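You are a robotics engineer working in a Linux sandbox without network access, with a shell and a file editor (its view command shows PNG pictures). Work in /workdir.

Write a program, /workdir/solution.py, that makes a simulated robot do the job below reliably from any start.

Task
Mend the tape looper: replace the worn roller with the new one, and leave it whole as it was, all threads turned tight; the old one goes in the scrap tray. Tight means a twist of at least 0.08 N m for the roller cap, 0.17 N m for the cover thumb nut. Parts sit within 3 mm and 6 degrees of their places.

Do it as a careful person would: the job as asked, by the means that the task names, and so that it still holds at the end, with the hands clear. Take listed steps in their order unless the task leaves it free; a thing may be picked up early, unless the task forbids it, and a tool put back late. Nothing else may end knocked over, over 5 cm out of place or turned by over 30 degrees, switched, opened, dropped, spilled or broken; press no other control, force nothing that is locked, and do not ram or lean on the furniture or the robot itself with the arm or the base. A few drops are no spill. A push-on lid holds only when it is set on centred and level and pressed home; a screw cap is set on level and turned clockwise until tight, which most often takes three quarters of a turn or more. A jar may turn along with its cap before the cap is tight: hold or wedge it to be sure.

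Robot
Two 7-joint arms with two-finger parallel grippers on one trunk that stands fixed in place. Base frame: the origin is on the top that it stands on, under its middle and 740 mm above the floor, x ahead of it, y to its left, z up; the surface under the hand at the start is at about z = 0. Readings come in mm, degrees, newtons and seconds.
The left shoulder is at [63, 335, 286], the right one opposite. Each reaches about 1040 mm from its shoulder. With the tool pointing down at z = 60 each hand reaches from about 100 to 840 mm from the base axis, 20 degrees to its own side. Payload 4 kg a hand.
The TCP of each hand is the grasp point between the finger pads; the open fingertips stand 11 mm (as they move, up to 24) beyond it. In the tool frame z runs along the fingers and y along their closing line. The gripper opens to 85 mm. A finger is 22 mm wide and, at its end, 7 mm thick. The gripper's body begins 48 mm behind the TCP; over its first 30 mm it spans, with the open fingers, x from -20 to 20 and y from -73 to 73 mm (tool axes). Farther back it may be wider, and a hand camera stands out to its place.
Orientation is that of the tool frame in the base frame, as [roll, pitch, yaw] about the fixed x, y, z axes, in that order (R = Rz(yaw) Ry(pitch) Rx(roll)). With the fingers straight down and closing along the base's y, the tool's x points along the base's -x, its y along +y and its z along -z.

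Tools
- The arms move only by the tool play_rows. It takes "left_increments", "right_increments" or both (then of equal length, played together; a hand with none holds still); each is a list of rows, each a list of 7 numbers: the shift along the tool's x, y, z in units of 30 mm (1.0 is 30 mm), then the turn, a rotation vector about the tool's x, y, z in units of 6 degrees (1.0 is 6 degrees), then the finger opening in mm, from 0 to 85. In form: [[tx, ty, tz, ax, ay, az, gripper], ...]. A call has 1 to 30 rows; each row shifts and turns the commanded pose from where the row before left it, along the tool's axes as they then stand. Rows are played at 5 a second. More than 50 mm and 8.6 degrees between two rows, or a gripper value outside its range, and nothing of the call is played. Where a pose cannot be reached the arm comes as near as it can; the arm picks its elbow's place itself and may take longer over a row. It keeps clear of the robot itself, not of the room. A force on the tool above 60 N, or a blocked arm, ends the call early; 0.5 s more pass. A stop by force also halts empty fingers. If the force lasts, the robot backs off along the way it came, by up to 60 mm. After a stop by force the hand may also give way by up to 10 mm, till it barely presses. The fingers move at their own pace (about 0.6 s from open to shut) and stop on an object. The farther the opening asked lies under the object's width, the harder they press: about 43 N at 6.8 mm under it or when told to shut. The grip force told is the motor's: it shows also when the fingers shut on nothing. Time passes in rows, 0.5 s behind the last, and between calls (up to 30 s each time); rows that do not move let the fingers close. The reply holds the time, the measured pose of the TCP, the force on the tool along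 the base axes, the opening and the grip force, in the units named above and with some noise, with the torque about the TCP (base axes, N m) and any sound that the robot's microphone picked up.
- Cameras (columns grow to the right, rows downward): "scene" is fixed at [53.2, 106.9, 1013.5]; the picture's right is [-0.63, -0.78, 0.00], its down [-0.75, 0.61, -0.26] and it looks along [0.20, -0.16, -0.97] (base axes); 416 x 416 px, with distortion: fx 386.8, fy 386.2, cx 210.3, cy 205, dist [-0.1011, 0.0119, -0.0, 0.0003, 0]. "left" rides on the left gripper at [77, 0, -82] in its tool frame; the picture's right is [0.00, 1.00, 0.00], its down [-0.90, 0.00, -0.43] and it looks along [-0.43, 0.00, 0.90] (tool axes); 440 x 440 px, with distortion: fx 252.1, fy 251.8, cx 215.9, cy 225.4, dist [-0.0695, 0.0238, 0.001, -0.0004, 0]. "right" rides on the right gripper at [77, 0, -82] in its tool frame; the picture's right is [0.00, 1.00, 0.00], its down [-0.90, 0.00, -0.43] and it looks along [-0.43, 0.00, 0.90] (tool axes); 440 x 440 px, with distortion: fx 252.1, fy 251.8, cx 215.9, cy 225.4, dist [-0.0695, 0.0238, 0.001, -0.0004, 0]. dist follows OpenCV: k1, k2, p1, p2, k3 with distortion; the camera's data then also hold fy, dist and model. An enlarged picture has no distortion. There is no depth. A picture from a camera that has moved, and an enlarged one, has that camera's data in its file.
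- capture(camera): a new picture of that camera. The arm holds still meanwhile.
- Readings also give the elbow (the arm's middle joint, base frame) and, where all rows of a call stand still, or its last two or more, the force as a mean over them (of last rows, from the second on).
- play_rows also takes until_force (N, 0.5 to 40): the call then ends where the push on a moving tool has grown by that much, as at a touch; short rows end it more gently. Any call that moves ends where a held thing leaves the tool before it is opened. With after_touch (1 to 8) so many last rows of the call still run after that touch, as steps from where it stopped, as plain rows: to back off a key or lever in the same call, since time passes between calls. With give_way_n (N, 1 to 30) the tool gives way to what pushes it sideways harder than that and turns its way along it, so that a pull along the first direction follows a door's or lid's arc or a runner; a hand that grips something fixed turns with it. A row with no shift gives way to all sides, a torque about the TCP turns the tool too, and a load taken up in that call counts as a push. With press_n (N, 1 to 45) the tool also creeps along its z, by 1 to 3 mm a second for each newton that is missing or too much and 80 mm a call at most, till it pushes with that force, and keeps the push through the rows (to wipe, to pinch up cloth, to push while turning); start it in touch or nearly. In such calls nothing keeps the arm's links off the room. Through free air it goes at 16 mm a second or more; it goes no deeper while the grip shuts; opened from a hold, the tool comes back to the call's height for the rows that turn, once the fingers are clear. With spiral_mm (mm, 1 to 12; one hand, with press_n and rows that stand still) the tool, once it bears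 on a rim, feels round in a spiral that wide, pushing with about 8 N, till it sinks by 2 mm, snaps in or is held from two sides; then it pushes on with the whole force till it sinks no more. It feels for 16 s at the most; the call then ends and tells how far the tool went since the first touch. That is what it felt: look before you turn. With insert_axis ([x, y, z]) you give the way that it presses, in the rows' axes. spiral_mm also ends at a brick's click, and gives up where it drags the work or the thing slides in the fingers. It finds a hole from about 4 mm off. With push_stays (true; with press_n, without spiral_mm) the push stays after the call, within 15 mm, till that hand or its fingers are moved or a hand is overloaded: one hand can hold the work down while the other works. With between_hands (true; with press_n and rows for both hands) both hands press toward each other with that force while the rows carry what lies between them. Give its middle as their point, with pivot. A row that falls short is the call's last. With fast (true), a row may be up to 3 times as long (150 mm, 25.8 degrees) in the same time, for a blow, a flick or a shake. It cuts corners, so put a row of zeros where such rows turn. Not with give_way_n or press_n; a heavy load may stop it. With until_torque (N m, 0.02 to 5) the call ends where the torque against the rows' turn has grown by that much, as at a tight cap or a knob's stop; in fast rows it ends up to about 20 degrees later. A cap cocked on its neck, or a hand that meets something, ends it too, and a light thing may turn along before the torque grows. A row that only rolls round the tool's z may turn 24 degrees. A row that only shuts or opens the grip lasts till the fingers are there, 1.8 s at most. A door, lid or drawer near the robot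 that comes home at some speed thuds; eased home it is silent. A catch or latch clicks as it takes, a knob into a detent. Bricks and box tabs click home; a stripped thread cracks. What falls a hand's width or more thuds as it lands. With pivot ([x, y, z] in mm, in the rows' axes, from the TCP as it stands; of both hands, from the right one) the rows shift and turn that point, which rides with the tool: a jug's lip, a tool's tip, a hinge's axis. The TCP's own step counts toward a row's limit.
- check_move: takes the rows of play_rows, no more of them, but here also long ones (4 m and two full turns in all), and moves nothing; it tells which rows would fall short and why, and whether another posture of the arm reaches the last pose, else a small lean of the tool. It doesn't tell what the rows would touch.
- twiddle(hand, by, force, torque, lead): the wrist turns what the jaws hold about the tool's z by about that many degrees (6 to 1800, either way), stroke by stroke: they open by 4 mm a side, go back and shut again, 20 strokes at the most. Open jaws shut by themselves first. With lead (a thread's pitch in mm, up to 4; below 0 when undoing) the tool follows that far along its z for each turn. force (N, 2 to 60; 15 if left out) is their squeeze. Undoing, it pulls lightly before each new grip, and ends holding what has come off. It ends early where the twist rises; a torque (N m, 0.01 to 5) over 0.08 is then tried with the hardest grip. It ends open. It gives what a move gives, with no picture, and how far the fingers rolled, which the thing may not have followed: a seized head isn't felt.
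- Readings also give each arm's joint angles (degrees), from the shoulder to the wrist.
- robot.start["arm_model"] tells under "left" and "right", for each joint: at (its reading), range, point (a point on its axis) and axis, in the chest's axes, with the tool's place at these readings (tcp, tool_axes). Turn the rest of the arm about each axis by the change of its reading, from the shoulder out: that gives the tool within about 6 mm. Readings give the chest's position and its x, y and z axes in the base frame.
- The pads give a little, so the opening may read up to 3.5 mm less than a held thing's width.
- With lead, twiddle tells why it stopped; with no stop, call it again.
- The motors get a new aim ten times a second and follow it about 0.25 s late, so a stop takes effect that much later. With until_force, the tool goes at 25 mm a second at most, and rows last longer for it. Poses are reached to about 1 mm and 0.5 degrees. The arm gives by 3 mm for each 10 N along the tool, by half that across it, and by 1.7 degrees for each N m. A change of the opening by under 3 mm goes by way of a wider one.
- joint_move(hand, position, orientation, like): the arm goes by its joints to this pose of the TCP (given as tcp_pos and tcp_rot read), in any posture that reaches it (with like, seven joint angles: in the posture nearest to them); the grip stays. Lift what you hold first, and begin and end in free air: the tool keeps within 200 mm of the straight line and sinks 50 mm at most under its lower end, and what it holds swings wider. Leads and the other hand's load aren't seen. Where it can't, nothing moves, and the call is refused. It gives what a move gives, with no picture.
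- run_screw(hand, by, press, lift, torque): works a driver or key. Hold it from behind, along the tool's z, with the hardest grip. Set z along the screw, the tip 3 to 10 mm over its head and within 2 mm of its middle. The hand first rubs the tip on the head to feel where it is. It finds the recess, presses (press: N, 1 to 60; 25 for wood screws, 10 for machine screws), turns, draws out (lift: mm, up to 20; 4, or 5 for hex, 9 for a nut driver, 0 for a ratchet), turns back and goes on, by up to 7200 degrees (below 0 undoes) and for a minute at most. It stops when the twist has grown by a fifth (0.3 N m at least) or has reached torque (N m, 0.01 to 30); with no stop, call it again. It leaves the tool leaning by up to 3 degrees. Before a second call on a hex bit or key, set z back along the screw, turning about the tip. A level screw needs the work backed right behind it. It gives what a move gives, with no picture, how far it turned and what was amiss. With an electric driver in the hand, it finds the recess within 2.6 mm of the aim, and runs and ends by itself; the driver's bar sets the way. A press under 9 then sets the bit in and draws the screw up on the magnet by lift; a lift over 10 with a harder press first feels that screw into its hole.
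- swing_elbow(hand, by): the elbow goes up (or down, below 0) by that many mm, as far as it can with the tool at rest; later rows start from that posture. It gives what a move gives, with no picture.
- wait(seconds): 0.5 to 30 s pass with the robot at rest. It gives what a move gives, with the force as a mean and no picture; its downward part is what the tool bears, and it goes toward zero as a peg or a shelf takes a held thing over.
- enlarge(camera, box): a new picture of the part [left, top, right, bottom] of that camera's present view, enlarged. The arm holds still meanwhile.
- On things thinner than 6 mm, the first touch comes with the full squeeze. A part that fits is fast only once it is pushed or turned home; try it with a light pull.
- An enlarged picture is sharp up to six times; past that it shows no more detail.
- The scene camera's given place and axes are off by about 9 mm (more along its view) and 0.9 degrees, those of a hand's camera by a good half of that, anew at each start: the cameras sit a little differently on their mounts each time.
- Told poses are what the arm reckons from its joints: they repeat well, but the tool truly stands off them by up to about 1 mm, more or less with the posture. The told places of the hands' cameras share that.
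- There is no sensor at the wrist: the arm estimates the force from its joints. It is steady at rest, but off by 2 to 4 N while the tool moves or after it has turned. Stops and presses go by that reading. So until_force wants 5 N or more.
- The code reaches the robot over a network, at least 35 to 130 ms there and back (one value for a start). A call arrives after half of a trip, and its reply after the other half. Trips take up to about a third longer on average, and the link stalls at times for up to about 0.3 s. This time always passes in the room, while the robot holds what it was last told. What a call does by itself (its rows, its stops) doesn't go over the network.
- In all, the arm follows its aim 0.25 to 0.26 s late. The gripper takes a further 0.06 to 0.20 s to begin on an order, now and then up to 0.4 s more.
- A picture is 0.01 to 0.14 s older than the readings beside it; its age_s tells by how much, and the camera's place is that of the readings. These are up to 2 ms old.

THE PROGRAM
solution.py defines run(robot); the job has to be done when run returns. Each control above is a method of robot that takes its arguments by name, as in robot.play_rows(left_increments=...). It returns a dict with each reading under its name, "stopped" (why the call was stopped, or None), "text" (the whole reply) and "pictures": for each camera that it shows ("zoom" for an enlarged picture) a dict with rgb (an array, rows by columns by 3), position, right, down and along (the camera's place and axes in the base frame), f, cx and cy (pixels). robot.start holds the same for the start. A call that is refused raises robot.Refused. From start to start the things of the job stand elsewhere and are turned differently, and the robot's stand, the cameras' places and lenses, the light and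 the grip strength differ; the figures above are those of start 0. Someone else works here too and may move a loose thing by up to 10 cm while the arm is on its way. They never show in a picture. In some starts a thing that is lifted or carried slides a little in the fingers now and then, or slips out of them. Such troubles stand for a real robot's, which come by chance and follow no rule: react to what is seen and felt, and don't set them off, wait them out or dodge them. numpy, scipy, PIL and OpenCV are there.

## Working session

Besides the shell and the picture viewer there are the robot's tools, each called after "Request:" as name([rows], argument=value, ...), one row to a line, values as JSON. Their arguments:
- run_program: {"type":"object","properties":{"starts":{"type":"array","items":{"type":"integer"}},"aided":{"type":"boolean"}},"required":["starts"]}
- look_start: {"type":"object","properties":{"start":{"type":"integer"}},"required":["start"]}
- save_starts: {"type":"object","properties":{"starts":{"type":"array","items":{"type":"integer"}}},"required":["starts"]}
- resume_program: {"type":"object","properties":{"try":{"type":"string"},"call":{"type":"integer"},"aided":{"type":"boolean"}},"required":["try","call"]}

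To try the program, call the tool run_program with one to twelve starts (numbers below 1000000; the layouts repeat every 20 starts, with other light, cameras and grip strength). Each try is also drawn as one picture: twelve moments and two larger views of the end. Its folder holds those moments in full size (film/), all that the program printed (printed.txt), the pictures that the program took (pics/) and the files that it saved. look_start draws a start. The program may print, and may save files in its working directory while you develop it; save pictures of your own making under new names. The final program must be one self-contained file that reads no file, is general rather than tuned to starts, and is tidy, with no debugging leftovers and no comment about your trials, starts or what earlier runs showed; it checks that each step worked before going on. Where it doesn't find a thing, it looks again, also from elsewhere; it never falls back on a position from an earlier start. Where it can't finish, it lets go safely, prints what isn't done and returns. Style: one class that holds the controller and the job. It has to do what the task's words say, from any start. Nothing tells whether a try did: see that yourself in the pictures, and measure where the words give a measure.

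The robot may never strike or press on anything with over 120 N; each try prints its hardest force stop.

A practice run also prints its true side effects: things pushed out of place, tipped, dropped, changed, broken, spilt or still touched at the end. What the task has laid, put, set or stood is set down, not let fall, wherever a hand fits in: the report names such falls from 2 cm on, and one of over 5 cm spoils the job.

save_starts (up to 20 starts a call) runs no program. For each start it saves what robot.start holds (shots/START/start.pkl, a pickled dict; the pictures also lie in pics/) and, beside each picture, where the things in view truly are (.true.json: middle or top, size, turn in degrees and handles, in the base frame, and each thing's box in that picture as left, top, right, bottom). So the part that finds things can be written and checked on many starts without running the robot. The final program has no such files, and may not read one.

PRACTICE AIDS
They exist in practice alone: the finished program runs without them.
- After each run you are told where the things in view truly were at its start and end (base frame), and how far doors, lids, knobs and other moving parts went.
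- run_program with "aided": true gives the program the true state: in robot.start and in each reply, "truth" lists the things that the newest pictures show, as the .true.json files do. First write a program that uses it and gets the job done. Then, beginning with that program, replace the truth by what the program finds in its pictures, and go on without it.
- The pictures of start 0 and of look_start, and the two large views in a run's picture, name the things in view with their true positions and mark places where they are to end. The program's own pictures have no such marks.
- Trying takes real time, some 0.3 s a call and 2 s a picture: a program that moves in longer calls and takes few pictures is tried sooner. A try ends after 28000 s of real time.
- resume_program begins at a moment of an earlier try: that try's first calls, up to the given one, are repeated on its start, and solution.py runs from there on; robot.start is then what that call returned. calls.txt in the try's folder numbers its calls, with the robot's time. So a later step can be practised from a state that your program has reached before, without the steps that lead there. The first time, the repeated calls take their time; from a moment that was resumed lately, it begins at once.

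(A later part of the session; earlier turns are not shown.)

```bash
cd /workdir; ls runs | tail -15; grep -n "PRINT" runs/026_start48/log.txt | head -30; grep -n "    def \|^[A-Z_]* *=" dev/main.py | awk '{printf "%s; ", $0}' | sed 's/    def //g' | cut -c1-9000
```

```text
025_start1018
025_start40
025_start43
026_start48
026_start50
026_start55
026_start56
026_start57
026_start58
026_start59
026_start60
026_start63
026_start66
026_start71
026_start74
299:PRINT Setback: the new roller left the fingers.
351:PRINT Setback: the fingers did not close on the new roller.
496:PRINT Setback: the new roller was not found where the hand can get at it.
651:PRINT Setback: the new roller was not found where the hand can get at it.
795:PRINT Setback: the new roller was not found where the hand can get at it.
950:PRINT Setback: the new roller was not found where the hand can get at it.
958:PRINT Not done: fit the new roller; screw the roller cap tight; put the cover back; screw the right thumb nut tight; screw the left thumb nut tight; see that the worn roller is still in the tray.
18:TOOL_AXES = np.diag([-1.0, 1.0, -1.0, 1.0]); 19:SHOULDER = np.array([63.0, -335.0, 286.0]); 23:RIGHT_REST = np.array([400.0, -560.0, 390.0, 0.0, 0.0, -150.0]); 24:LEFT_REST = np.array([230.0, 630.0, 400.0, 0.0, 0.0, 150.0]); 25:LOOKOUTS = [(420, -280, 430), (360, -60, 420), (330, 130, 410)]; 27:STROKE = 230.0; 28:SWING = (56.0, -34.0); 33:PIN_TOP = (-4.7, -18.9, 89.5); 35:PITCH = 1.0; 40:NUT = [("ring", 48, (0, 0, 8), 12.52), ("ring", 20, (0, 0, 8), 3.3), ("near", 18, (0, 0, -3), 12.5)]; 41:NUT_UPTURNED = [("ring", 20, (0, 0, 7.2), 3.3), ("ring", 16, (0, 0, 8), 7), ("ring", 48, (0, 0, 3), 12.5),; 43:CAP = [("near", 22, (0, 0, 6.5), 11.75), ("far", 30, (0, 0, 6), 12.4), ("near", 26, (0, 0, -6.4), 12.6),;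 45:CAP_UPTURNED = [("ring", 20, (0, 0, 6), 3.3), ("ring", 48, (0, 0, 6.4), 12.5), ("near", 18, (0, 0, -6), 12.45)]; 46:ROLLER = [("ring", 48, (0, 0, 7.7), 16), ("ring", 28, (0, 0, 7.7), 6), ("near", 8, (0, 0, 7.7), 3.3),; 48:COVER = [("box", 100, (0, 0, 2), 32, 95.4), ("box", 36, (0, 0, 19.3), 7.8, 29.6),; 50:STUD = [("ring", 30, (0, 0, 0), 2), ("sides", 24, (0, 0, -2), 3, 9), ("far", 10, (0, 0, -1.7), 3)]; 51:PIN = [("ring", 30, (0, 0, 0), 2), ("sides", 30, (0, 0, -2), 3, 20), ("ring", 36, (0, 0, -23), 8.75),; 53:GUIDES = [(BODY_X + x, BODY_Y + y) for x in (8, 75) for y in (-105, 105)]; 54:DECK = [("box", 100, (BODY_X, BODY_Y, DECK_Z), 92.3, 122)] + [("ring", 10, (x, y, 78), 7.5) for x, y in GUIDES]; 55:WHOLE = DECK + [("box", 60, (0, 0, 102), 32, 95.4), ("box", 30, (0, 0, 119), 8, 30),; 59:LOOPER_BLOCKS = [(BODY_X, BODY_Y, 95, 125, DECK_Z), (*PIN_TOP[:2], 9, 9, 67), (-5, 12, 8, 24, 63),; 64:CELL = 3.0; 65:TABLE = np.stack(np.meshgrid(np.arange(30, 680, CELL), np.arange(-660, 660, CELL), indexing="ij"), -1); 75:__init__(self, robot):; 99:make_part(name, shape, post, post_shape, upturned=None, turns=0.0, torque=0.0, warmth=(-1.0, 9.0), **sizes):; 114:pose(xy, z, yaw=0.0, lean=0.0):; 120:frame(pose):; 127:pose_of(self, frame, near_yaw=0.0):; 135:wrap(angle, period=360.0):; 139:raised(pose, by):; 143:tilt(pose):; 146:compose(self, pose, local, near_yaw=0.0):; 150:apart(a, b):; 153:to_base(self, pose, points):; 157:to_plan(self, pose, points):; 163:hand(self, side="right"):; 171:easy_yaw(xy):; 175:rows(self, poses):; 182:play(self, rows, **options):; 194:check_hold(self):; 203:move(self, goal, step=40.0, pause=0, until_force=None):; 222:settle(self, goal, step=20.0):; 234:route(self, goal):; 240:glide(self, goal):; 249:travel(self, goal):; 256:twisted(self):; 261:retreat(self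, side="right"):; 282:unwind(self):; 293:tool_at(self, angles):; 304:joint_move(self, tool, hand="right", **options):; 310:highest_elbow(self, hand):; 318:in_reach(self, hand):; 326:can_travel(self, goal, *onward):; 331:lower(self, touch_z, step=1.5, force=6.0):; 342:fingers(self, opening):; 346:release(self, part, room=10.0):; 350:grip(self, part, squeeze=None):; 360:camera_frame(picture):; 365:view(self, picture, correction, told=None):; 370:look(self, camera="right", at=None, radius=0.0):; 383:scale(view, point):; 388:project(view, points):; 401:colours(self, view, points):; 407:plan(self, view, heights, grid=TABLE):; 413:outline(self, view, shape, pose):; 438:draw(self, view, shape, pose):; 446:smoothed(view, blur):; 449:match(self, view, shape, pose, shifts=np.zeros((1, 3)), blur=1.2):; 467:edges(self, view, shape, pose, reach):; 482:misfit(self, view, pose, edges):; 486:refine(self, views, shape, pose, slack, reaches=(6, 4, 3)):; 492:        errors(trial):; 499:find(self, view, shape, guesses, span, step, slack):; 516:variants(pose, heights=(0,), yaws=(0,)):; 521:blue(self, view):; 526:find_mat(self, views):; 539:bare_places(self, view):; 548:rectangle(self, points):; 554:find_tray(self, view):; 568:find_looper(self, views):; 581:track_looper(self, shape=DECK, span=120, heights=(0,), yaws=range(-30, 31, 3)):; 589:move_looper(self, pose):; 596:blocks(self, without=None):; 612:ground(self, points, without=None):; 622:clearance(self, hand, opening, blocks):; 637:best_stance(self, offers, part, least_room=2.0):; 654:seat(self, part):; 658:on_post(self, part):; 661:calibrate_hand(self):; 665:    solve():; 666:        errors(x):; 701:calibrate_scene(self, picture):; 710:place_looper(self, right_stud, left_stud):; 714:sight_post(self, post, shape, turn=0.0):; 729:sight_tray(self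):; 741:may_be(self, view, part, pose):; 750:examine(self, part, guess, span, camera="right"):; 769:height(self, part, pose):; 774:afloat(self, part, pose):; 779:make_out(self, view, part, shape, guesses, span, slack):; 796:make_out_cover(self, view, guess, span):; 807:spots(self, part, camera):; 838:leads(self, part):; 858:overview(self, xy, z=OVERVIEW_Z):; 866:held_pose(self, part):; 869:take_hold(self, part):; 877:slant(part):; 881:sight_held(self, part):; 900:sits_well(self, part):; 906:grasp_pose(self, part, pose):; 923:grasps(self, part, pose, spins, depth):; 939:hand_at(self, pose, tip, lean):; 944:confirm(self, part, guess, hover):; 958:approach(self, part):; 975:descend(self, hand):; 984:fetch(self, part):; 994:pick_up(self, part):; 1011:stroke(self, part, way, squeeze, first=False):; 1029:unscrew(self, part):; 1049:quarters(self, part):; 1053:placings(self, part, xy, floor, leans=(0,)):; 1069:set_down(self, part, hand):; 1083:quarter_turn(self, part, on_side):; 1100:parking_places(self, free, need, overhang=12):; 1108:park(self, part):; 1134:fetch_square(self, part):; 1145:slide_on(self, part, top):; 1166:hand_for(self, part, pose):; 1177:screw_on(self, part):; 1195:tighten(self, part):; 1210:check_seated(self, part):; 1227:survey(self):; 1246:take_off(self, part):; 1250:seen_in_tray(self, part, camera="right"):; 1258:scrap(self, part):; 1271:keep_scrapped(self, part):; 1276:fit(self, part):; 1288:fit_cover(self, part):; 1299:back_off(self):; 1306:rise(self):; 1313:carry_out(self, step, *parts):; 1327:let_go(self):; 1334:withdraw(self):; 1341:opening_steps(self, parts):; 1344:closing_steps(self):; 1349:detour(self, steps, nut):; 1355:run(self):; 
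```

```bash
cd /workdir; sed -n 1,112p dev/main.py
```

```text
"""Replace the worn pinch roller of the tape looper.

The right hand does the work while the left one waits aside. Things are found by fitting
wire models of their edges to the pictures. Lengths are in mm and angles in degrees.
A pose is [x, y, z, tilt about x, tilt about y, yaw] in the base frame; a hand with no
tilt points straight down, closes along its y and has its camera toward its -x.
"""
from itertools import product
from types import SimpleNamespace

import cv2
import numpy as np
from scipy import ndimage
from scipy.optimize import least_squares
from scipy.spatial.transform import Rotation

# The robot.
TOOL_AXES = np.diag([-1.0, 1.0, -1.0, 1.0])
SHOULDER = np.array([63.0, -335.0, 286.0])
UPPER_ARM, FOREARM, WRIST = 420.0, 310.0, (0.0, 0.0, 310.0)
TIP_LENGTH, TIP_HALF_WIDTH = 24.0, 11.0
WORK_POSTURE, UNWIND_POSTURE = [-30, 15, 0, 85, 0, 85, 40], [0, 3, 0, 108]
RIGHT_REST = np.array([400.0, -560.0, 390.0, 0.0, 0.0, -150.0])
LEFT_REST = np.array([230.0, 630.0, 400.0, 0.0, 0.0, 150.0])
LOOKOUTS = [(420, -280, 430), (360, -60, 420), (330, 130, 410)]
TRAVEL_Z, OVERVIEW_Z = 168.0, 300.0
STROKE = 230.0
SWING = (56.0, -34.0)

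# The work. The looper's own frame has its origin on the table, midway between the studs.
MAT_Z, DECK_Z, TRAY_FLOOR_Z, TRAY_RIM_Z = 9.0, 58.0, 13.0, 31.0
STUD_Y, STUD_TOP_Z = 78.3, 113.0
PIN_TOP = (-4.7, -18.9, 89.5)
BODY_X, BODY_Y = 40.0, 6.7
PITCH = 1.0
CAP_TORQUE, NUT_TORQUE, TORQUE_MARGIN = 0.08, 0.17, 0.14

# Wire models: (kind of edge, number of samples, centre, sizes...). The "near" and "far"
# arcs of a circle and the "sides" of a cylinder are those seen from the camera.
NUT = [("ring", 48, (0, 0, 8), 12.52), ("ring", 20, (0, 0, 8), 3.3), ("near", 18, (0, 0, -3), 12.5)]
NUT_UPTURNED = [("ring", 20, (0, 0, 7.2), 3.3), ("ring", 16, (0, 0, 8), 7), ("ring", 48, (0, 0, 3), 12.5),
                ("near", 18, (0, 0, -8), 12.5)]
CAP = [("near", 22, (0, 0, 6.5), 11.75), ("far", 30, (0, 0, 6), 12.4), ("near", 26, (0, 0, -6.4), 12.6),
       ("sides", 10, (0, 0, 5.5), 12.6, 11.5)]
CAP_UPTURNED = [("ring", 20, (0, 0, 6), 3.3), ("ring", 48, (0, 0, 6.4), 12.5), ("near", 18, (0, 0, -6), 12.45)]
ROLLER = [("ring", 48, (0, 0, 7.7), 16), ("ring", 28, (0, 0, 7.7), 6), ("near", 8, (0, 0, 7.7), 3.3),
          ("near", 16, (0, 0, -7.5), 16)]
COVER = [("box", 100, (0, 0, 2), 32, 95.4), ("box", 36, (0, 0, 19.3), 7.8, 29.6),
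         ("ring", 20, (0, STUD_Y, 2), 3.6), ("ring", 20, (0, -STUD_Y, 2), 3.6)]
STUD = [("ring", 30, (0, 0, 0), 2), ("sides", 24, (0, 0, -2), 3, 9), ("far", 10, (0, 0, -1.7), 3)]
PIN = [("ring", 30, (0, 0, 0), 2), ("sides", 30, (0, 0, -2), 3, 20), ("ring", 36, (0, 0, -23), 8.75),
       ("near", 8, (0, 0, -22.5), 3)]
GUIDES = [(BODY_X + x, BODY_Y + y) for x in (8, 75) for y in (-105, 105)]
DECK = [("box", 100, (BODY_X, BODY_Y, DECK_Z), 92.3, 122)] + [("ring", 10, (x, y, 78), 7.5) for x, y in GUIDES]
WHOLE = DECK + [("box", 60, (0, 0, 102), 32, 95.4), ("box", 30, (0, 0, 119), 8, 30),
                ("ring", 16, (0, STUD_Y, 118), 12.5), ("ring", 16, (0, -STUD_Y, 118), 12.5)]

# What stands up from the looper, as (x, y, half length, half width, top).
LOOPER_BLOCKS = [(BODY_X, BODY_Y, 95, 125, DECK_Z), (*PIN_TOP[:2], 9, 9, 67), (-5, 12, 8, 24, 63),
                 (45, BODY_Y, 5, 113, 82), (45, -19, 8, 8, 64), (52, 50, 10, 38, 82), (BODY_X + 75, BODY_Y, 2, 113, 82),
                 (BODY_X + 42, BODY_Y + 106, 40, 7, 82), (BODY_X + 42, BODY_Y - 106, 40, 7, 82),
                 (0, STUD_Y, 6, 6, STUD_TOP_Z), (0, -STUD_Y, 6, 6, STUD_TOP_Z)]

CELL = 3.0
TABLE = np.stack(np.meshgrid(np.arange(30, 680, CELL), np.arange(-660, 660, CELL), indexing="ij"), -1)
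FAINT_MATCH, FAIR_MATCH, SURE_MATCH, GOOD_MATCH = 0.36, 0.42, 0.55, 0.62


class LooperRepair:
    """The arm's controller, its vision and the steps of the repair.

    A step that meets a setback raises RuntimeError and is then tried anew from what is seen.
    """

    def __init__(self, robot):
        self.robot = robot
        self.state = robot.start
        self.aim = self.hand()
        self.opening = 85.0
        self.held = None
        self.lenses = robot.start["pictures"]
        self.corrections = {"right": np.zeros(6), "scene": np.zeros(6)}
        self.mount = np.linalg.inv(self.frame(self.aim)) @ self.camera_frame(self.lenses["right"])
        self.looper = self.tray = self.mat = self.mat_size = self.bare = self.backdrop = None
        self.nuts = [self.make_part(f"{side} thumb nut", NUT, (0, y, STUD_TOP_Z), STUD, seat=110.0, half=8.0,
                                    width=25.0, hold=19.5, upturned=NUT_UPTURNED, turns=6.3, torque=NUT_TORQUE,
                                    warmth=(0.2, 9.0))
                     for side, y in (("right", -STUD_Y), ("left", STUD_Y))]
        self.cap = self.make_part("roller cap", CAP, PIN_TOP, STUD, seat=89.5, half=6.5, width=25.0, hold=20.0,
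                                  upturned=CAP_UPTURNED, turns=2.95, torque=CAP_TORQUE, warmth=(-1.0, 0.5))
        self.worn, self.new = [self.make_part(name, ROLLER, PIN_TOP, PIN, seat=74.6, half=7.6, width=32.0,
                                              hold=19.0, warmth=warmth)
                               for name, warmth in (("worn roller", (0.55, 9.0)), ("new roller", (-1.0, 0.55)))]
        self.cover = self.make_part("cover", COVER, (0, 0, STUD_TOP_Z), STUD, seat=100.0, half=2.0, width=16.0,
                                    hold=29.5)
        self.parts = [*self.nuts, self.cap, self.worn, self.new, self.cover]

    @staticmethod
    def make_part(name, shape, post, post_shape, upturned=None, turns=0.0, torque=0.0, warmth=(-1.0, 9.0), **sizes):
        """A part's record.

        post is the top of what it slides onto, in the looper's frame; seat is the height of its
        middle when fitted; half is half its height; hold is how far its middle is held beyond
        the TCP; across is its size between the fingers and play how much wider they open;
        warmth bounds log(red / blue) of its face; wound is how far it is screwed on.
        """
        return SimpleNamespace(name=name, shape=shape, post=np.array(post, float), post_shape=post_shape,
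                               upturned=upturned, turns=turns, torque=torque, warmth=warmth, wound=360.0 * turns,
                               across=sizes["width"], play=10.0, pose=None, in_hand=None, dropped=False, **sizes)

    # ------------------------------------------------------------------ geometry
```

```bash
cd /workdir; sed -n 519,656p dev/main.py
```

```text
    # ------------------------------------------------------------------ the bench

    def blue(self, view):
        """Where a view shows the bare mat."""
        blueness = ndimage.convolve(self.plan(view, MAT_Z) @ [-1, 0, 1], np.full((3, 3), 1 / 9))
        return ndimage.binary_opening(blueness > np.nanpercentile(blueness, 90) - 0.17, iterations=3)

    def find_mat(self, views):
        """Find the mat, the bare places on and around it, and how wide that is which stands behind it."""
        labels, _ = ndimage.label(ndimage.binary_opening(np.any([*map(self.blue, views)], 0), iterations=8))
        if not labels.any():
            raise RuntimeError("the mat was not found")
        self.mat, self.mat_size = self.rectangle(TABLE[labels == 1 + np.bincount(labels.ravel())[1:].argmax()])
        self.bare = np.any([self.bare_places(view) for view in views], 0)
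        x, y = self.to_plan(self.mat, TABLE[~self.bare]).T
        taken = y[(np.abs(x - self.mat_size[0] - 35) < 10) & (np.abs(y) < 300)]
        right, left = taken.min(initial=0), taken.max(initial=0)
        behind = self.pose(self.to_base(self.mat, [self.mat_size[0] + 150, (left + right) / 2, 0]), 0, self.mat[5])
        self.backdrop = [(behind, (half, (left - right) / 2 + 20), top) for half, top in ((142, 60), (115, 265))]

    def bare_places(self, view):
        """Where a view shows nothing but the mat or the table top around it."""
        beyond = (np.abs(self.to_plan(self.mat, TABLE)) - self.mat_size).max(-1)
        plan = self.plan(view, 0.0)
        hue = plan - 0.85 * plan.mean(2, keepdims=True)
        wood = np.linalg.norm(hue - np.nanmedian(hue[(beyond > 15) & (beyond < 60)], 0), axis=2) < 0.14
        plain = ndimage.binary_opening(np.where(beyond < 0, self.blue(view), wood & (beyond < 170)), iterations=4)
        return ndimage.binary_erosion(plain | (np.abs(beyond - 2) < 13))

    def rectangle(self, points):
        """The pose and half sizes of the smallest rectangle around some points."""
        centre, _, angle = cv2.minAreaRect(points.astype(np.float32))
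        pose = self.pose(centre, 0.0, self.wrap(angle, 90.0))
        return pose, np.abs(self.to_plan(pose, points)).max(0)

    def find_tray(self, view):
        """Look for the red, square tray and tell whether the view shows the whole of it."""
        grid = cv2.resize(TABLE, None, fx=2, fy=2)
        plan = np.nan_to_num(self.plan(view, TRAY_RIM_Z - 2, grid))
        red = (plan[..., 0] - plan[..., 1] > 0.45) & (plan @ [1, -2, 1] > 0.2)
        labels, _ = ndimage.label(ndimage.binary_opening(ndimage.binary_closing(red, iterations=2)))
        areas = np.bincount(labels.ravel())[1:] * (CELL / 2) ** 2
        for label in np.argsort(-areas)[:np.count_nonzero(areas > 2500)]:
            pose, size = self.rectangle(grid[labels == label + 1])
            if np.abs(size - 51).max() < 7:
                self.tray = pose
                return True
        return False

    def find_looper(self, views):
        """Find the looper as the widest thing on the mat."""
        on_mat = (np.abs(self.to_plan(self.mat, TABLE)) < self.mat_size).all(-1)
        depth = ndimage.distance_transform_edt(on_mat & ~self.bare)
        middle = TABLE[depth >= 0.9 * depth.max()].mean(0)
        guesses = [self.pose(self.to_base(self.pose(middle, 0, yaw), [-BODY_X, -BODY_Y, 0]), 0, yaw)
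                   for yaw in range(-180, 180, 4)]
        fits = [self.find(view, WHOLE, guesses, 60, 4, [20, 20, 10, 0.01, 0.01, 5]) for view in views]
        pose, score = max(fits, key=lambda fit: fit[1])
        if score < 0.3:
            raise RuntimeError("the looper was not found")
        self.looper = self.pose(pose, 0.0, pose[5])

    def track_looper(self, shape=DECK, span=120, heights=(0,), yaws=range(-30, 31, 3)):
        """Find the looper from where the hand is and tell whether it was there."""
        pose, score = self.find(self.look(), shape, self.variants(self.looper, heights, yaws), span, 2.5,
                                [20, 20, 5, 0.3, 0.3, 5])
        if score > 0.3:
            self.move_looper(self.pose(pose, 0.0, pose[5]))
        return score > 0.3

    def move_looper(self, pose):
        """Note a new place for the looper and for the parts on its posts."""
        motion = self.frame(pose) @ np.linalg.inv(self.frame(self.looper))
        for part in filter(self.on_post, self.parts):
            part.pose = self.pose_of(motion @ self.frame(part.pose), part.pose[5])
        self.looper = pose

    def blocks(self, without=None):
        """Upright blocks (pose, half sizes, top) around all that stands on the table."""
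        blocks = [(self.pose(self.to_base(self.looper, [x, y, 0]), 0, self.looper[5]), (a, b), top)
                  for x, y, a, b, top in LOOPER_BLOCKS] + self.backdrop
        if self.tray is not None:
            blocks += [(self.pose(self.to_base(self.tray, [x, y, 0]), 0, self.tray[5]), (50 - abs(x), 50 - abs(y)),
                        TRAY_RIM_Z) for x, y in ((47, 0), (-47, 0), (0, 47), (0, -47))]
        for part in self.parts:
            if part.pose is None or part is without or part is self.held:
                continue
            if part is self.cover:
                blocks += [(part.pose, (32, 96), part.pose[2] + 2), (part.pose, (8, 30), part.pose[2] + 20)]
            else:
                blocks.append((part.pose, (0.45 * part.width,) * 2, part.pose[2] + part.half))
        return blocks

    def ground(self, points, without=None):
        """The height of the flat surface under some points: table, mat, tray, deck or cover."""
        body = self.pose(self.to_base(self.looper, [BODY_X, BODY_Y, 0]), 0, self.looper[5])
        floors = [(self.mat, self.mat_size, MAT_Z), (body, (95, 125), DECK_Z)]
        if self.tray is not None:
            floors.append((self.tray, (48, 48), TRAY_FLOOR_Z))
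        if self.cover.pose is not None and self.cover is not without and self.cover is not self.held:
            floors.append((self.cover.pose, (32, 96), self.cover.pose[2] + 2))
        return np.max([top * (np.abs(self.to_plan(pose, points)) < size).all(-1) for pose, size, top in floors], 0)

    def clearance(self, hand, opening, blocks):
        """The least distance between the hand and the blocks; none if it is down on the mat or table."""
        half = opening / 2
        solids = [((-11, 11), (side * half, side * (half + thick)), heights) for side in (-1, 1)
                  for thick, heights in ((7, (-TIP_LENGTH, -14)), (14, (-14, 10)), (26, (10, 48)))]
        solids += [((-20, 20), (-68, 68), (48, 78)), ((-45, 45), (-50, 50), (78, 90)),
                   ((-102, -45), (-28, 28), (58, 70))]
        points = [list(product(*(np.linspace(a, b, 2 + int(abs(b - a) / 9)) for a, b in solid))) for solid in solids]
        wrist = list(product((-55, 0, 55), (-55, -20, 20, 55), range(120, 400, 20)))
        points = self.to_base(hand, np.vstack([*points, wrist]))
        if (points[:, 2] < 0.5 + MAT_Z * (np.abs(self.to_plan(self.mat, points)) < self.mat_size).all(1)).any():
            return 0.0
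        gaps = [np.c_[np.abs(self.to_plan(pose, points)) - size, points[:, 2] - top] for pose, size, top in blocks]
        return min(np.linalg.norm(np.maximum(gap, 0), axis=1).min() for gap in gaps)

    def best_stance(self, offers, part, least_room=2.0):
        """Choose the hand pose with the least strain and the most room that the arm can take, if any.

        Each offer is a cost, a hand pose and any poses that the hand must pass through from there.
        """
        blocks, rated = self.blocks(part), []
        for cost, *hands in sorted(offers, key=lambda offer: offer[0]):
            twist = abs(hands[0][5] - self.easy_yaw(hands[0]))
            if len(rated) < 60 and twist <= 125 and all(map(self.in_reach, hands)):
                room = min(self.clearance(hand, part.across + part.play, blocks) for hand in hands)
                if room >= least_room:
                    rated.append((cost + twist / 30 - 2 * min(room, 14), hands))
        rated.sort(key=lambda entry: entry[0])
        return next((hands[0] for _, hands in rated[:6] + rated[6::5] if self.can_travel(*hands)), None)

    # ------------------------------------------------------------------ finding parts

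    def seat(self, part):
        """The pose that a part has when it is fitted."""
        return self.pose(self.to_base(self.looper, part.post), part.seat, self.looper[5])
```

```bash
cd /workdir; sed -n 739,1050p dev/main.py
```

```text
        raise RuntimeError("the scrap tray was not found")

    def may_be(self, view, part, pose):
        """Whether what is seen at a pose has the part's colour and is none of the other parts."""
        angles = np.linspace(0, 2 * np.pi, 24)
        face = np.c_[np.cos(angles), np.sin(angles), 0 * angles] * 0.35 * part.width + [0, 0, part.half / 2]
        red, _, blue = np.median(np.nan_to_num(self.colours(view, self.to_base(pose, face)[None])[0]), 0) + 8
        others = [other.pose for other in self.parts if other is not part and other.pose is not None]
        return (part.warmth[0] < np.log(red / blue) < part.warmth[1]
                and all(np.linalg.norm((other - pose)[:3]) > 9 for other in others))

    def examine(self, part, guess, span, camera="right"):
        """Look closely for a part near a guessed pose, however it lies; give its pose and its match."""
        if part is self.cover:
            return self.make_out_cover(self.look(camera), guess, span)
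        view = self.look(camera, guess, part.width / 2 + 9 + span)
        level = self.pose(guess, guess[2] - self.height(part, guess) + part.half)
        shapes = [shape for shape in (part.shape, part.upturned) if shape]
        fits = [self.make_out(view, part, shape, [level], span, [5, 5, 1, 0.3, 0.3, 0.01]) for shape in shapes]
        if all(score < GOOD_MATCH for _, score in fits):
            for shape, leans in product(shapes, ((0, 14, 28, 42, 58), (90,))):
                lies = [self.pose(level, level[2] + 5, yaw, lean) for lean in leans for yaw in range(0, 360, 15)]
                facing = [lie for lie in lies if (view.eye - lie[:3]) @ self.frame(lie)[:3, 2] > -20]
                fits.append(self.make_out(view, part, shape, facing, span, [5, 5, 4, 8, 8, 0.01]))
        pose, score = max(fits, key=lambda fit: fit[1])
        afloat = self.afloat(part, pose)
        if afloat < 4.5:
            pose = pose - np.r_[(view.eye - pose[:3]) * afloat / (view.eye[2] - pose[2]), 0, 0, 0]
        return pose, score

    def height(self, part, pose):
        """How far the middle of a round part is above its lowest point."""
        tilt = np.radians(self.tilt(pose))
        return part.half * abs(np.cos(tilt)) + part.width / 2 * np.sin(tilt)

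    def afloat(self, part, pose):
        """How far a round part at a pose would be above the surface under it."""
        rim = pose[:2] + part.width / 2 * np.array([(1, 0), (-1, 0), (0, 1), (0, -1)]) * (5 < self.tilt(pose) < 175)
        return pose[2] - self.height(part, pose) - self.ground(rim, part).min()

    def make_out(self, view, part, shape, guesses, span, slack):
        """Fit a round part that shows its top or its underside, and rate how believable the fit is."""
        flanks = [("sides", 16, (0, 0, 3 if shape is NUT_UPTURNED else part.half - 0.5), part.width / 2, 11)]
        pose, _ = self.find(view, shape + flanks * (len(guesses) > 1), guesses, span, max(0.7, span / 18), slack)
        score = self.match(view, shape + flanks * (self.tilt(pose) > 10), pose)[0]
        if self.tilt(pose) > 50:
            score = min(score, self.match(view, flanks, pose)[0] + 0.1)
        elif len(guesses) > 1:
            score -= 0.07
        if shape is part.upturned:
            score += 0.2 * (self.match(view, shape[:1], pose)[0] - 0.3)
            pose = self.compose(pose, self.pose((0, 0), 0, 0, 179.9))
        doubt = np.linalg.norm(view.eye - pose[:3]) / 120
        score -= 0.04 * np.clip(-self.afloat(part, pose) - doubt, 0, 5)
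        score -= 0.04 * np.clip(self.afloat(part, pose) - doubt, 0, 3) * (shape is part.upturned)
        return pose, score * self.may_be(view, part, pose)

    def make_out_cover(self, view, guess, span):
        """Fit the cover as guessed or, failing that, at any height and slope along the line of sight."""
        best = self.find(view, COVER, self.variants(guess, yaws=(-4, -2, 0, 2, 4)), span, 1.2, [9, 9, 1, 0.5, 0.5, 5])
        if best[1] < GOOD_MATCH:
            places = [view.eye + (guess[:3] - view.eye) * (view.eye[2] - z) / (view.eye[2] - guess[2])
                      for z in range(11, 120, 15)]
            lies = [self.compose(self.pose(place, place[2], guess[5] + yaw), [0, 0, 0, pitch, roll, 0])
                    for place, yaw, pitch, roll in product(places, range(-12, 13, 4), range(-36, 37, 12), (-30, 0, 30))]
            best = max(best, self.find(view, COVER, lies, 21, 3.5, [20, 20, 20, 15, 15, 8]), key=lambda fit: fit[1])
        return best

    def spots(self, part, camera):
        """Poses at which a camera shows something that may be the part, the likeliest first."""
        view = self.look(camera)
        if part is self.cover:
            levels = [z + part.half - part.pose[2] for z in (MAT_Z, DECK_Z, 105)]
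            guesses = self.variants(self.pose(part.pose, part.pose[2], part.pose[5]), levels, range(-88, 90, 4))
            return [self.find(view, COVER, guesses, 132, 4, [20, 20, 6, 6, 6, 5])[0]]
        places = np.dstack([TABLE, self.ground(TABLE) + part.half])
        plan = ndimage.convolve(self.plan(view, places[..., 2] + 4), np.full((3, 3, 1), 1 / 9))
        around = np.exp(2j * np.pi * np.arange(12) / 12) * (part.width / 2 + 11) / CELL
        contrasts = [np.linalg.norm(plan - np.roll(plan, (round(z.real), round(z.imag)), (0, 1)), axis=2)
                     for z in around]
        contrast = np.sort(np.nan_to_num(contrasts), axis=0)[2]
        free = self.bare | (self.to_plan(self.mat, TABLE)[..., 0] < self.mat_size[0] + 20)
        free &= (contrast > 0) & (TABLE[..., 0] > 60)
        if camera == "right":
            tips = self.project(view, self.to_base(self.aim, [(-TIP_HALF_WIDTH, y, -11) for y in (-42, 42)]))
            u, v = np.moveaxis(self.project(view, places), -1, 0)
            free &= (v < tips[:, 1].min() - 12) | ((u > tips[:, 0].min() + 12) & (u < tips[:, 0].max() - 12))
        for pose, size, _ in self.blocks(part):
            if 0 < min(size) < 25:
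                free &= (np.abs(self.to_plan(pose, TABLE)) > size).any(-1)
        rim = [("ring", 24, (0, 0, part.half - 1), part.width / 2)]
        merit = np.zeros(free.shape)
        merit[free] = np.minimum(contrast[free], 0.4) + self.match(view, rim, self.mat, places[free] - self.mat[:3])
        if part.pose is not None:
            merit -= np.linalg.norm(TABLE - part.pose[:2], axis=2) / 2000
        cells = np.argwhere((merit == ndimage.maximum_filter(merit, 11)) & (merit > 0.5))
        cells = sorted(map(tuple, cells), key=lambda cell: -merit[cell])[:4]
        return [self.pose(places[cell], places[cell][2]) for cell in cells]

    def leads(self, part):
        """Poses at which a part may be: its last, then those seen near there, from above and along the mat."""
        stations = [(None, 0)] + [(self.to_base(self.mat, [0, y, 0]), 0) for y in (-220, 0, 220, -380)]
        if part.pose is not None:
            stations = [(part.pose, 0), *stations, (part.pose, 110), (part.pose, -110)]
            if not part.dropped:
                yield part.pose
        for station, turn in stations:
            camera, self.opening = "scene" if station is None else "right", 85.0
            if station is None:
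                self.retreat()
            else:
                self.travel(self.overview(station, 230 if turn else OVERVIEW_Z) + [0, 0, 0, 0, 0, turn])
            with_looper = station is part.pose and self.on_post(part) and self.track_looper()
            fits = []
            for guess in ([part.pose] if with_looper else []) + self.spots(part, camera):
                if all(score < GOOD_MATCH for _, score in fits):
                    fits.append(self.examine(part, guess, 12, camera))
            yield from [pose for pose, score in sorted(fits, key=lambda fit: -fit[1]) if score > FAIR_MATCH]

    def overview(self, xy, z=OVERVIEW_Z):
        """A high pose, as nearly above xy as the arm easily reaches and leaning to see the rest of the way."""
        farthest = self.mat[0] + np.clip(abs(xy[1] - self.mat[1]) - 240, 90, 250)
        way = np.array([np.clip(xy[0], 220, farthest), xy[1]]) - SHOULDER[:2]
        above = SHOULDER[:2] + way * np.clip(np.linalg.norm(way), 350, 600) / np.linalg.norm(way)
        lean = np.clip((self.apart(xy, SHOULDER) - self.apart(above, SHOULDER) - 30) / 6, 0, 24)
        return self.pose(above, z, self.easy_yaw(above), lean)

    def held_pose(self, part):
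        return self.pose_of(self.frame(self.hand()) @ part.in_hand, part.pose[5])

    def take_hold(self, part):
        self.held = part
        part.in_hand = np.linalg.inv(self.frame(self.hand())) @ self.frame(part.pose)
        part.in_hand[1, 3] = 0.0
        if part.across < part.width:
            part.in_hand[:3, :3] = np.eye(3)

    @staticmethod
    def slant(part):
        """The angle about the fingers' closing line by which a held part is off the hand's axis."""
        return float(np.degrees(np.arctan2(part.in_hand[0, 2], part.in_hand[2, 2])))

    def sight_held(self, part):
        """Measure how the held part sits between the fingers."""
        expected, hand = self.held_pose(part), self.hand()
        view = self.look() if part is self.cover else self.look(at=expected, radius=part.width / 2 + 14)
        spin = 3 if part is self.cover else 0.01
        pose, score = self.find(view, part.shape, [expected], 2, 0.5, [1, 1, 0.3, 0.7, 0.7, spin])
        slid = [self.pose_of(self.frame(self.pose(expected, expected[2] + z, hand[5], lean) * [1, 1, 1, 1, 1, 0])
                             @ self.frame(expected * [0, 0, 0, 1, 1, 1]), expected[5])
                for z in (-9, -6, -3, 0, 3) for lean in (-20, -12, -5, 0, 5, 12, 20)]
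        loose, loose_score = self.find(view, part.shape, slid, 7, 0.7, [4, 4, 4, 6, 6, spin])
        if loose_score > score + 0.04:
            pose, score = loose, loose_score
        if score < 0.3:
            raise RuntimeError(f"the {part.name} was not made out between the fingers")
        if part is self.cover:
            ends = [self.look(at=self.to_base(pose, [0, y, 2]), radius=42) for y in (-STUD_Y, STUD_Y)]
            pose = self.refine(ends, COVER, pose, [1, 1, 1, 1, 0.5, 1])
        part.in_hand = np.linalg.inv(self.frame(hand)) @ self.frame(pose)

    def sits_well(self, part):
        x, _, z = part.in_hand[:3, 3]
        return abs(self.slant(part)) < 6 and abs(x) < 5 and -2.5 < -z - part.hold < 5

    # ------------------------------------------------------------------ handling parts

    def grasp_pose(self, part, pose):
        """A hand pose for gripping a part at a pose, or None.

        A part that has rolled up against something is taken by its faces.
        """
        grips = [(part.width, range(0, 360, 15), 0)]
        if part is self.cover:
            grips = [(part.width, (90, 270), 0)]
        elif 45 <= self.tilt(pose) < 135:
            grips = [(part.width, (0, 180), 3), (2 * part.half, (90, 270), 0)]
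        for play, (across, spins, deeper) in product((10.0, 5.0), grips):
            part.across, part.play = across, play
            hand = self.best_stance(self.grasps(part, pose, spins, TIP_LENGTH - part.hold + deeper), part, play / 5)
            if hand is not None:
                return hand
        return None

    def grasps(self, part, pose, spins, depth):
        """Offers of hand poses, upright or leaning, whose fingertips reach a depth below a part's middle."""
        slope = self.wrap(self.tilt(pose), 90.0)
        lie = self.pose(pose, pose[2], np.degrees(np.arctan2(-pose[3], pose[4])), slope * (abs(slope) > 5))
        if part is self.cover:
            lie = pose if self.tilt(pose) > 3 else self.pose(pose, pose[2], pose[5])
        offers = []
        for spin, lean, shift in product(spins, (0, -12, 12, -20, 20, -28, 28, -38, 38, 50), (0, -4, 4, -7, 7)):
            turn = np.radians(lean)
            tip = (shift - 7 * np.sin(2 * turn), TIP_HALF_WIDTH * abs(np.sin(turn)) - depth)
            hand = self.hand_at(lie + [0, 0, 0, 0, 0, spin], tip, lean)
            dip, end_for_end = abs(self.frame(hand)[2, 1]), part is self.cover and spin == 90
            strain = 0.6 * abs(lean) + 8 * bool(lean) + 0.5 * self.tilt(hand)
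            offers.append((strain + 5 * abs(shift) + 60 * (dip + end_for_end), hand))
        return offers

    def hand_at(self, pose, tip, lean):
        """The hand pose that leans in a pose's frame, with the fingertips at the x and z given as tip."""
        x, z = tip + TIP_LENGTH * np.array([np.sin(np.radians(lean)), np.cos(np.radians(lean))])
        return self.compose(pose, self.pose((x, 0), z, 0, lean), self.easy_yaw(pose))

    def confirm(self, part, guess, hover):
        """Hover over a part and give its pose, or None; if it is half hidden from there, look from other sides."""
        self.travel(hover)
        pose, score = self.examine(part, guess, 12)
        if score > (FAIR_MATCH if part is self.cover else SURE_MATCH):
            return pose
        for turn in (0, -100, 100) if score > FAINT_MATCH else ():
            self.travel(self.overview(guess, 190) + [0, 0, 0, 0, 0, turn])
            pose, score = self.examine(part, guess, 12)
            if score > GOOD_MATCH:
                self.travel(hover)
                return pose
        return None

    def approach(self, part):
        """Find a part and hover over it; give the pose for gripping it."""
        for guess in self.leads(part):
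            for leeway in (5, 8, 11, 14):
                hand, self.opening = self.grasp_pose(part, guess), part.width + 16
                if hand is None:
                    break
                pose = self.confirm(part, guess, self.raised(hand, 70 if part is self.cover else 42))
                if pose is None:
                    break
                aligned = self.frame(pose)[:3, 2] @ self.frame(guess)[:3, 2]
                off, guess = pose - guess, pose
                if np.linalg.norm(off[:3]) < 5 and abs(aligned) > np.cos(np.radians(leeway)):
                    part.pose, part.dropped = pose, False
                    return hand + off * [1, 1, 1, 0, 0, part is self.cover]
        raise RuntimeError(f"the {part.name} was not found where the hand can get at it")

    def descend(self, hand):
        """Bring the open fingers down around a part."""
        closing = self.frame(hand)[:3, 1]
        self.settle(hand + 22 * np.r_[[0, 0, 1] - closing[2] * closing, 0, 0, 0])
        for _ in range(2):
            if not self.move(hand, 5.0, until_force=9):
                return self.settle(hand)
        raise RuntimeError("the fingers met something on their way down")

    def fetch(self, part):
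        """Get a part in hand, first putting down another that is held, or itself if held by its faces."""
        for _ in range(4):
            if self.held is part and part.across == part.width:
                return
            if self.held:
                self.park(self.held)
            self.pick_up(part)
        raise RuntimeError(f"the fingers do not get round the {part.name}")

    def pick_up(self, part):
        """Take a part from wherever it is, unscrewing it if it sits on its thread."""
        hand = self.approach(part)
        self.fingers(part.across + part.play)
        if part.turns and self.apart(part.pose, self.seat(part)) < 14 and self.tilt(part.pose) < 20:
            self.unscrew(part)
        else:
            part.wound = 0.0
            self.descend(hand)
            self.grip(part)
            self.take_hold(part)
        for _ in range(3):
            if not self.move(self.raised(self.aim, hand[2] + 27 - self.aim[2]), 4.0, until_force=10):
                return
        self.release(part)
        raise RuntimeError(f"the {part.name} does not come up")

    def stroke(self, part, way, squeeze, first=False):
        """Grip a threaded part afresh and turn it one stroke on (way 1) or off (way -1)."""
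        hand = self.pose(part.pose, part.pose[2] + part.hold, self.easy_yaw(part.pose) + way * STROKE / 2)
        if first:
            self.descend(hand)
        else:
            self.release(part, 7.0)
            self.aim[2] = (self.aim[2] + self.hand()[2]) / 2
            self.move(hand)
            if abs(self.hand()[2] - hand[2]) > 1.6:
                self.settle(hand)
        self.grip(part, squeeze)
        turn = STROKE if way < 0 else min(STROKE, 360 * part.turns - 100 - part.wound)
        sink = way * PITCH * (turn if way > 0 else min(turn, part.wound)) / 360
        self.move(hand - [0, 0, sink, 0, 0, way * turn])
        part.wound = max(0.0, part.wound + way * turn)
        part.pose = self.raised(part.pose, -sink)

    def unscrew(self, part):
        """Turn a part off its thread, pulling lightly after each stroke that may have freed it."""
        seen = part.pose
        self.move_looper(self.looper + (seen - self.seat(part)) * [1, 1, 0, 0, 0, 0])
        part.pose = seen
        part.wound = max(part.wound, 360 * (part.turns - max(seen[2] - part.seat + 2, 2) / PITCH))
        for count in range(int(part.wound // STROKE) + 7):
            self.stroke(part, -1, 4.5 if count else None, first=count == 0)
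            if part.wound > 60:
                continue
            self.grip(part)
            self.take_hold(part)
            low = self.aim
            if not self.move(self.raised(low, 6), 1.5, until_force=7):
                return
            self.held = None
            self.move(low)
            part.pose = self.raised(part.pose, 0.5 * PITCH * STROKE / 360)
        raise RuntimeError(f"the {part.name} does not come off its thread")

    def quarters(self, part):
        """How many quarter turns a held part needs before the hand can stand it upright."""
```

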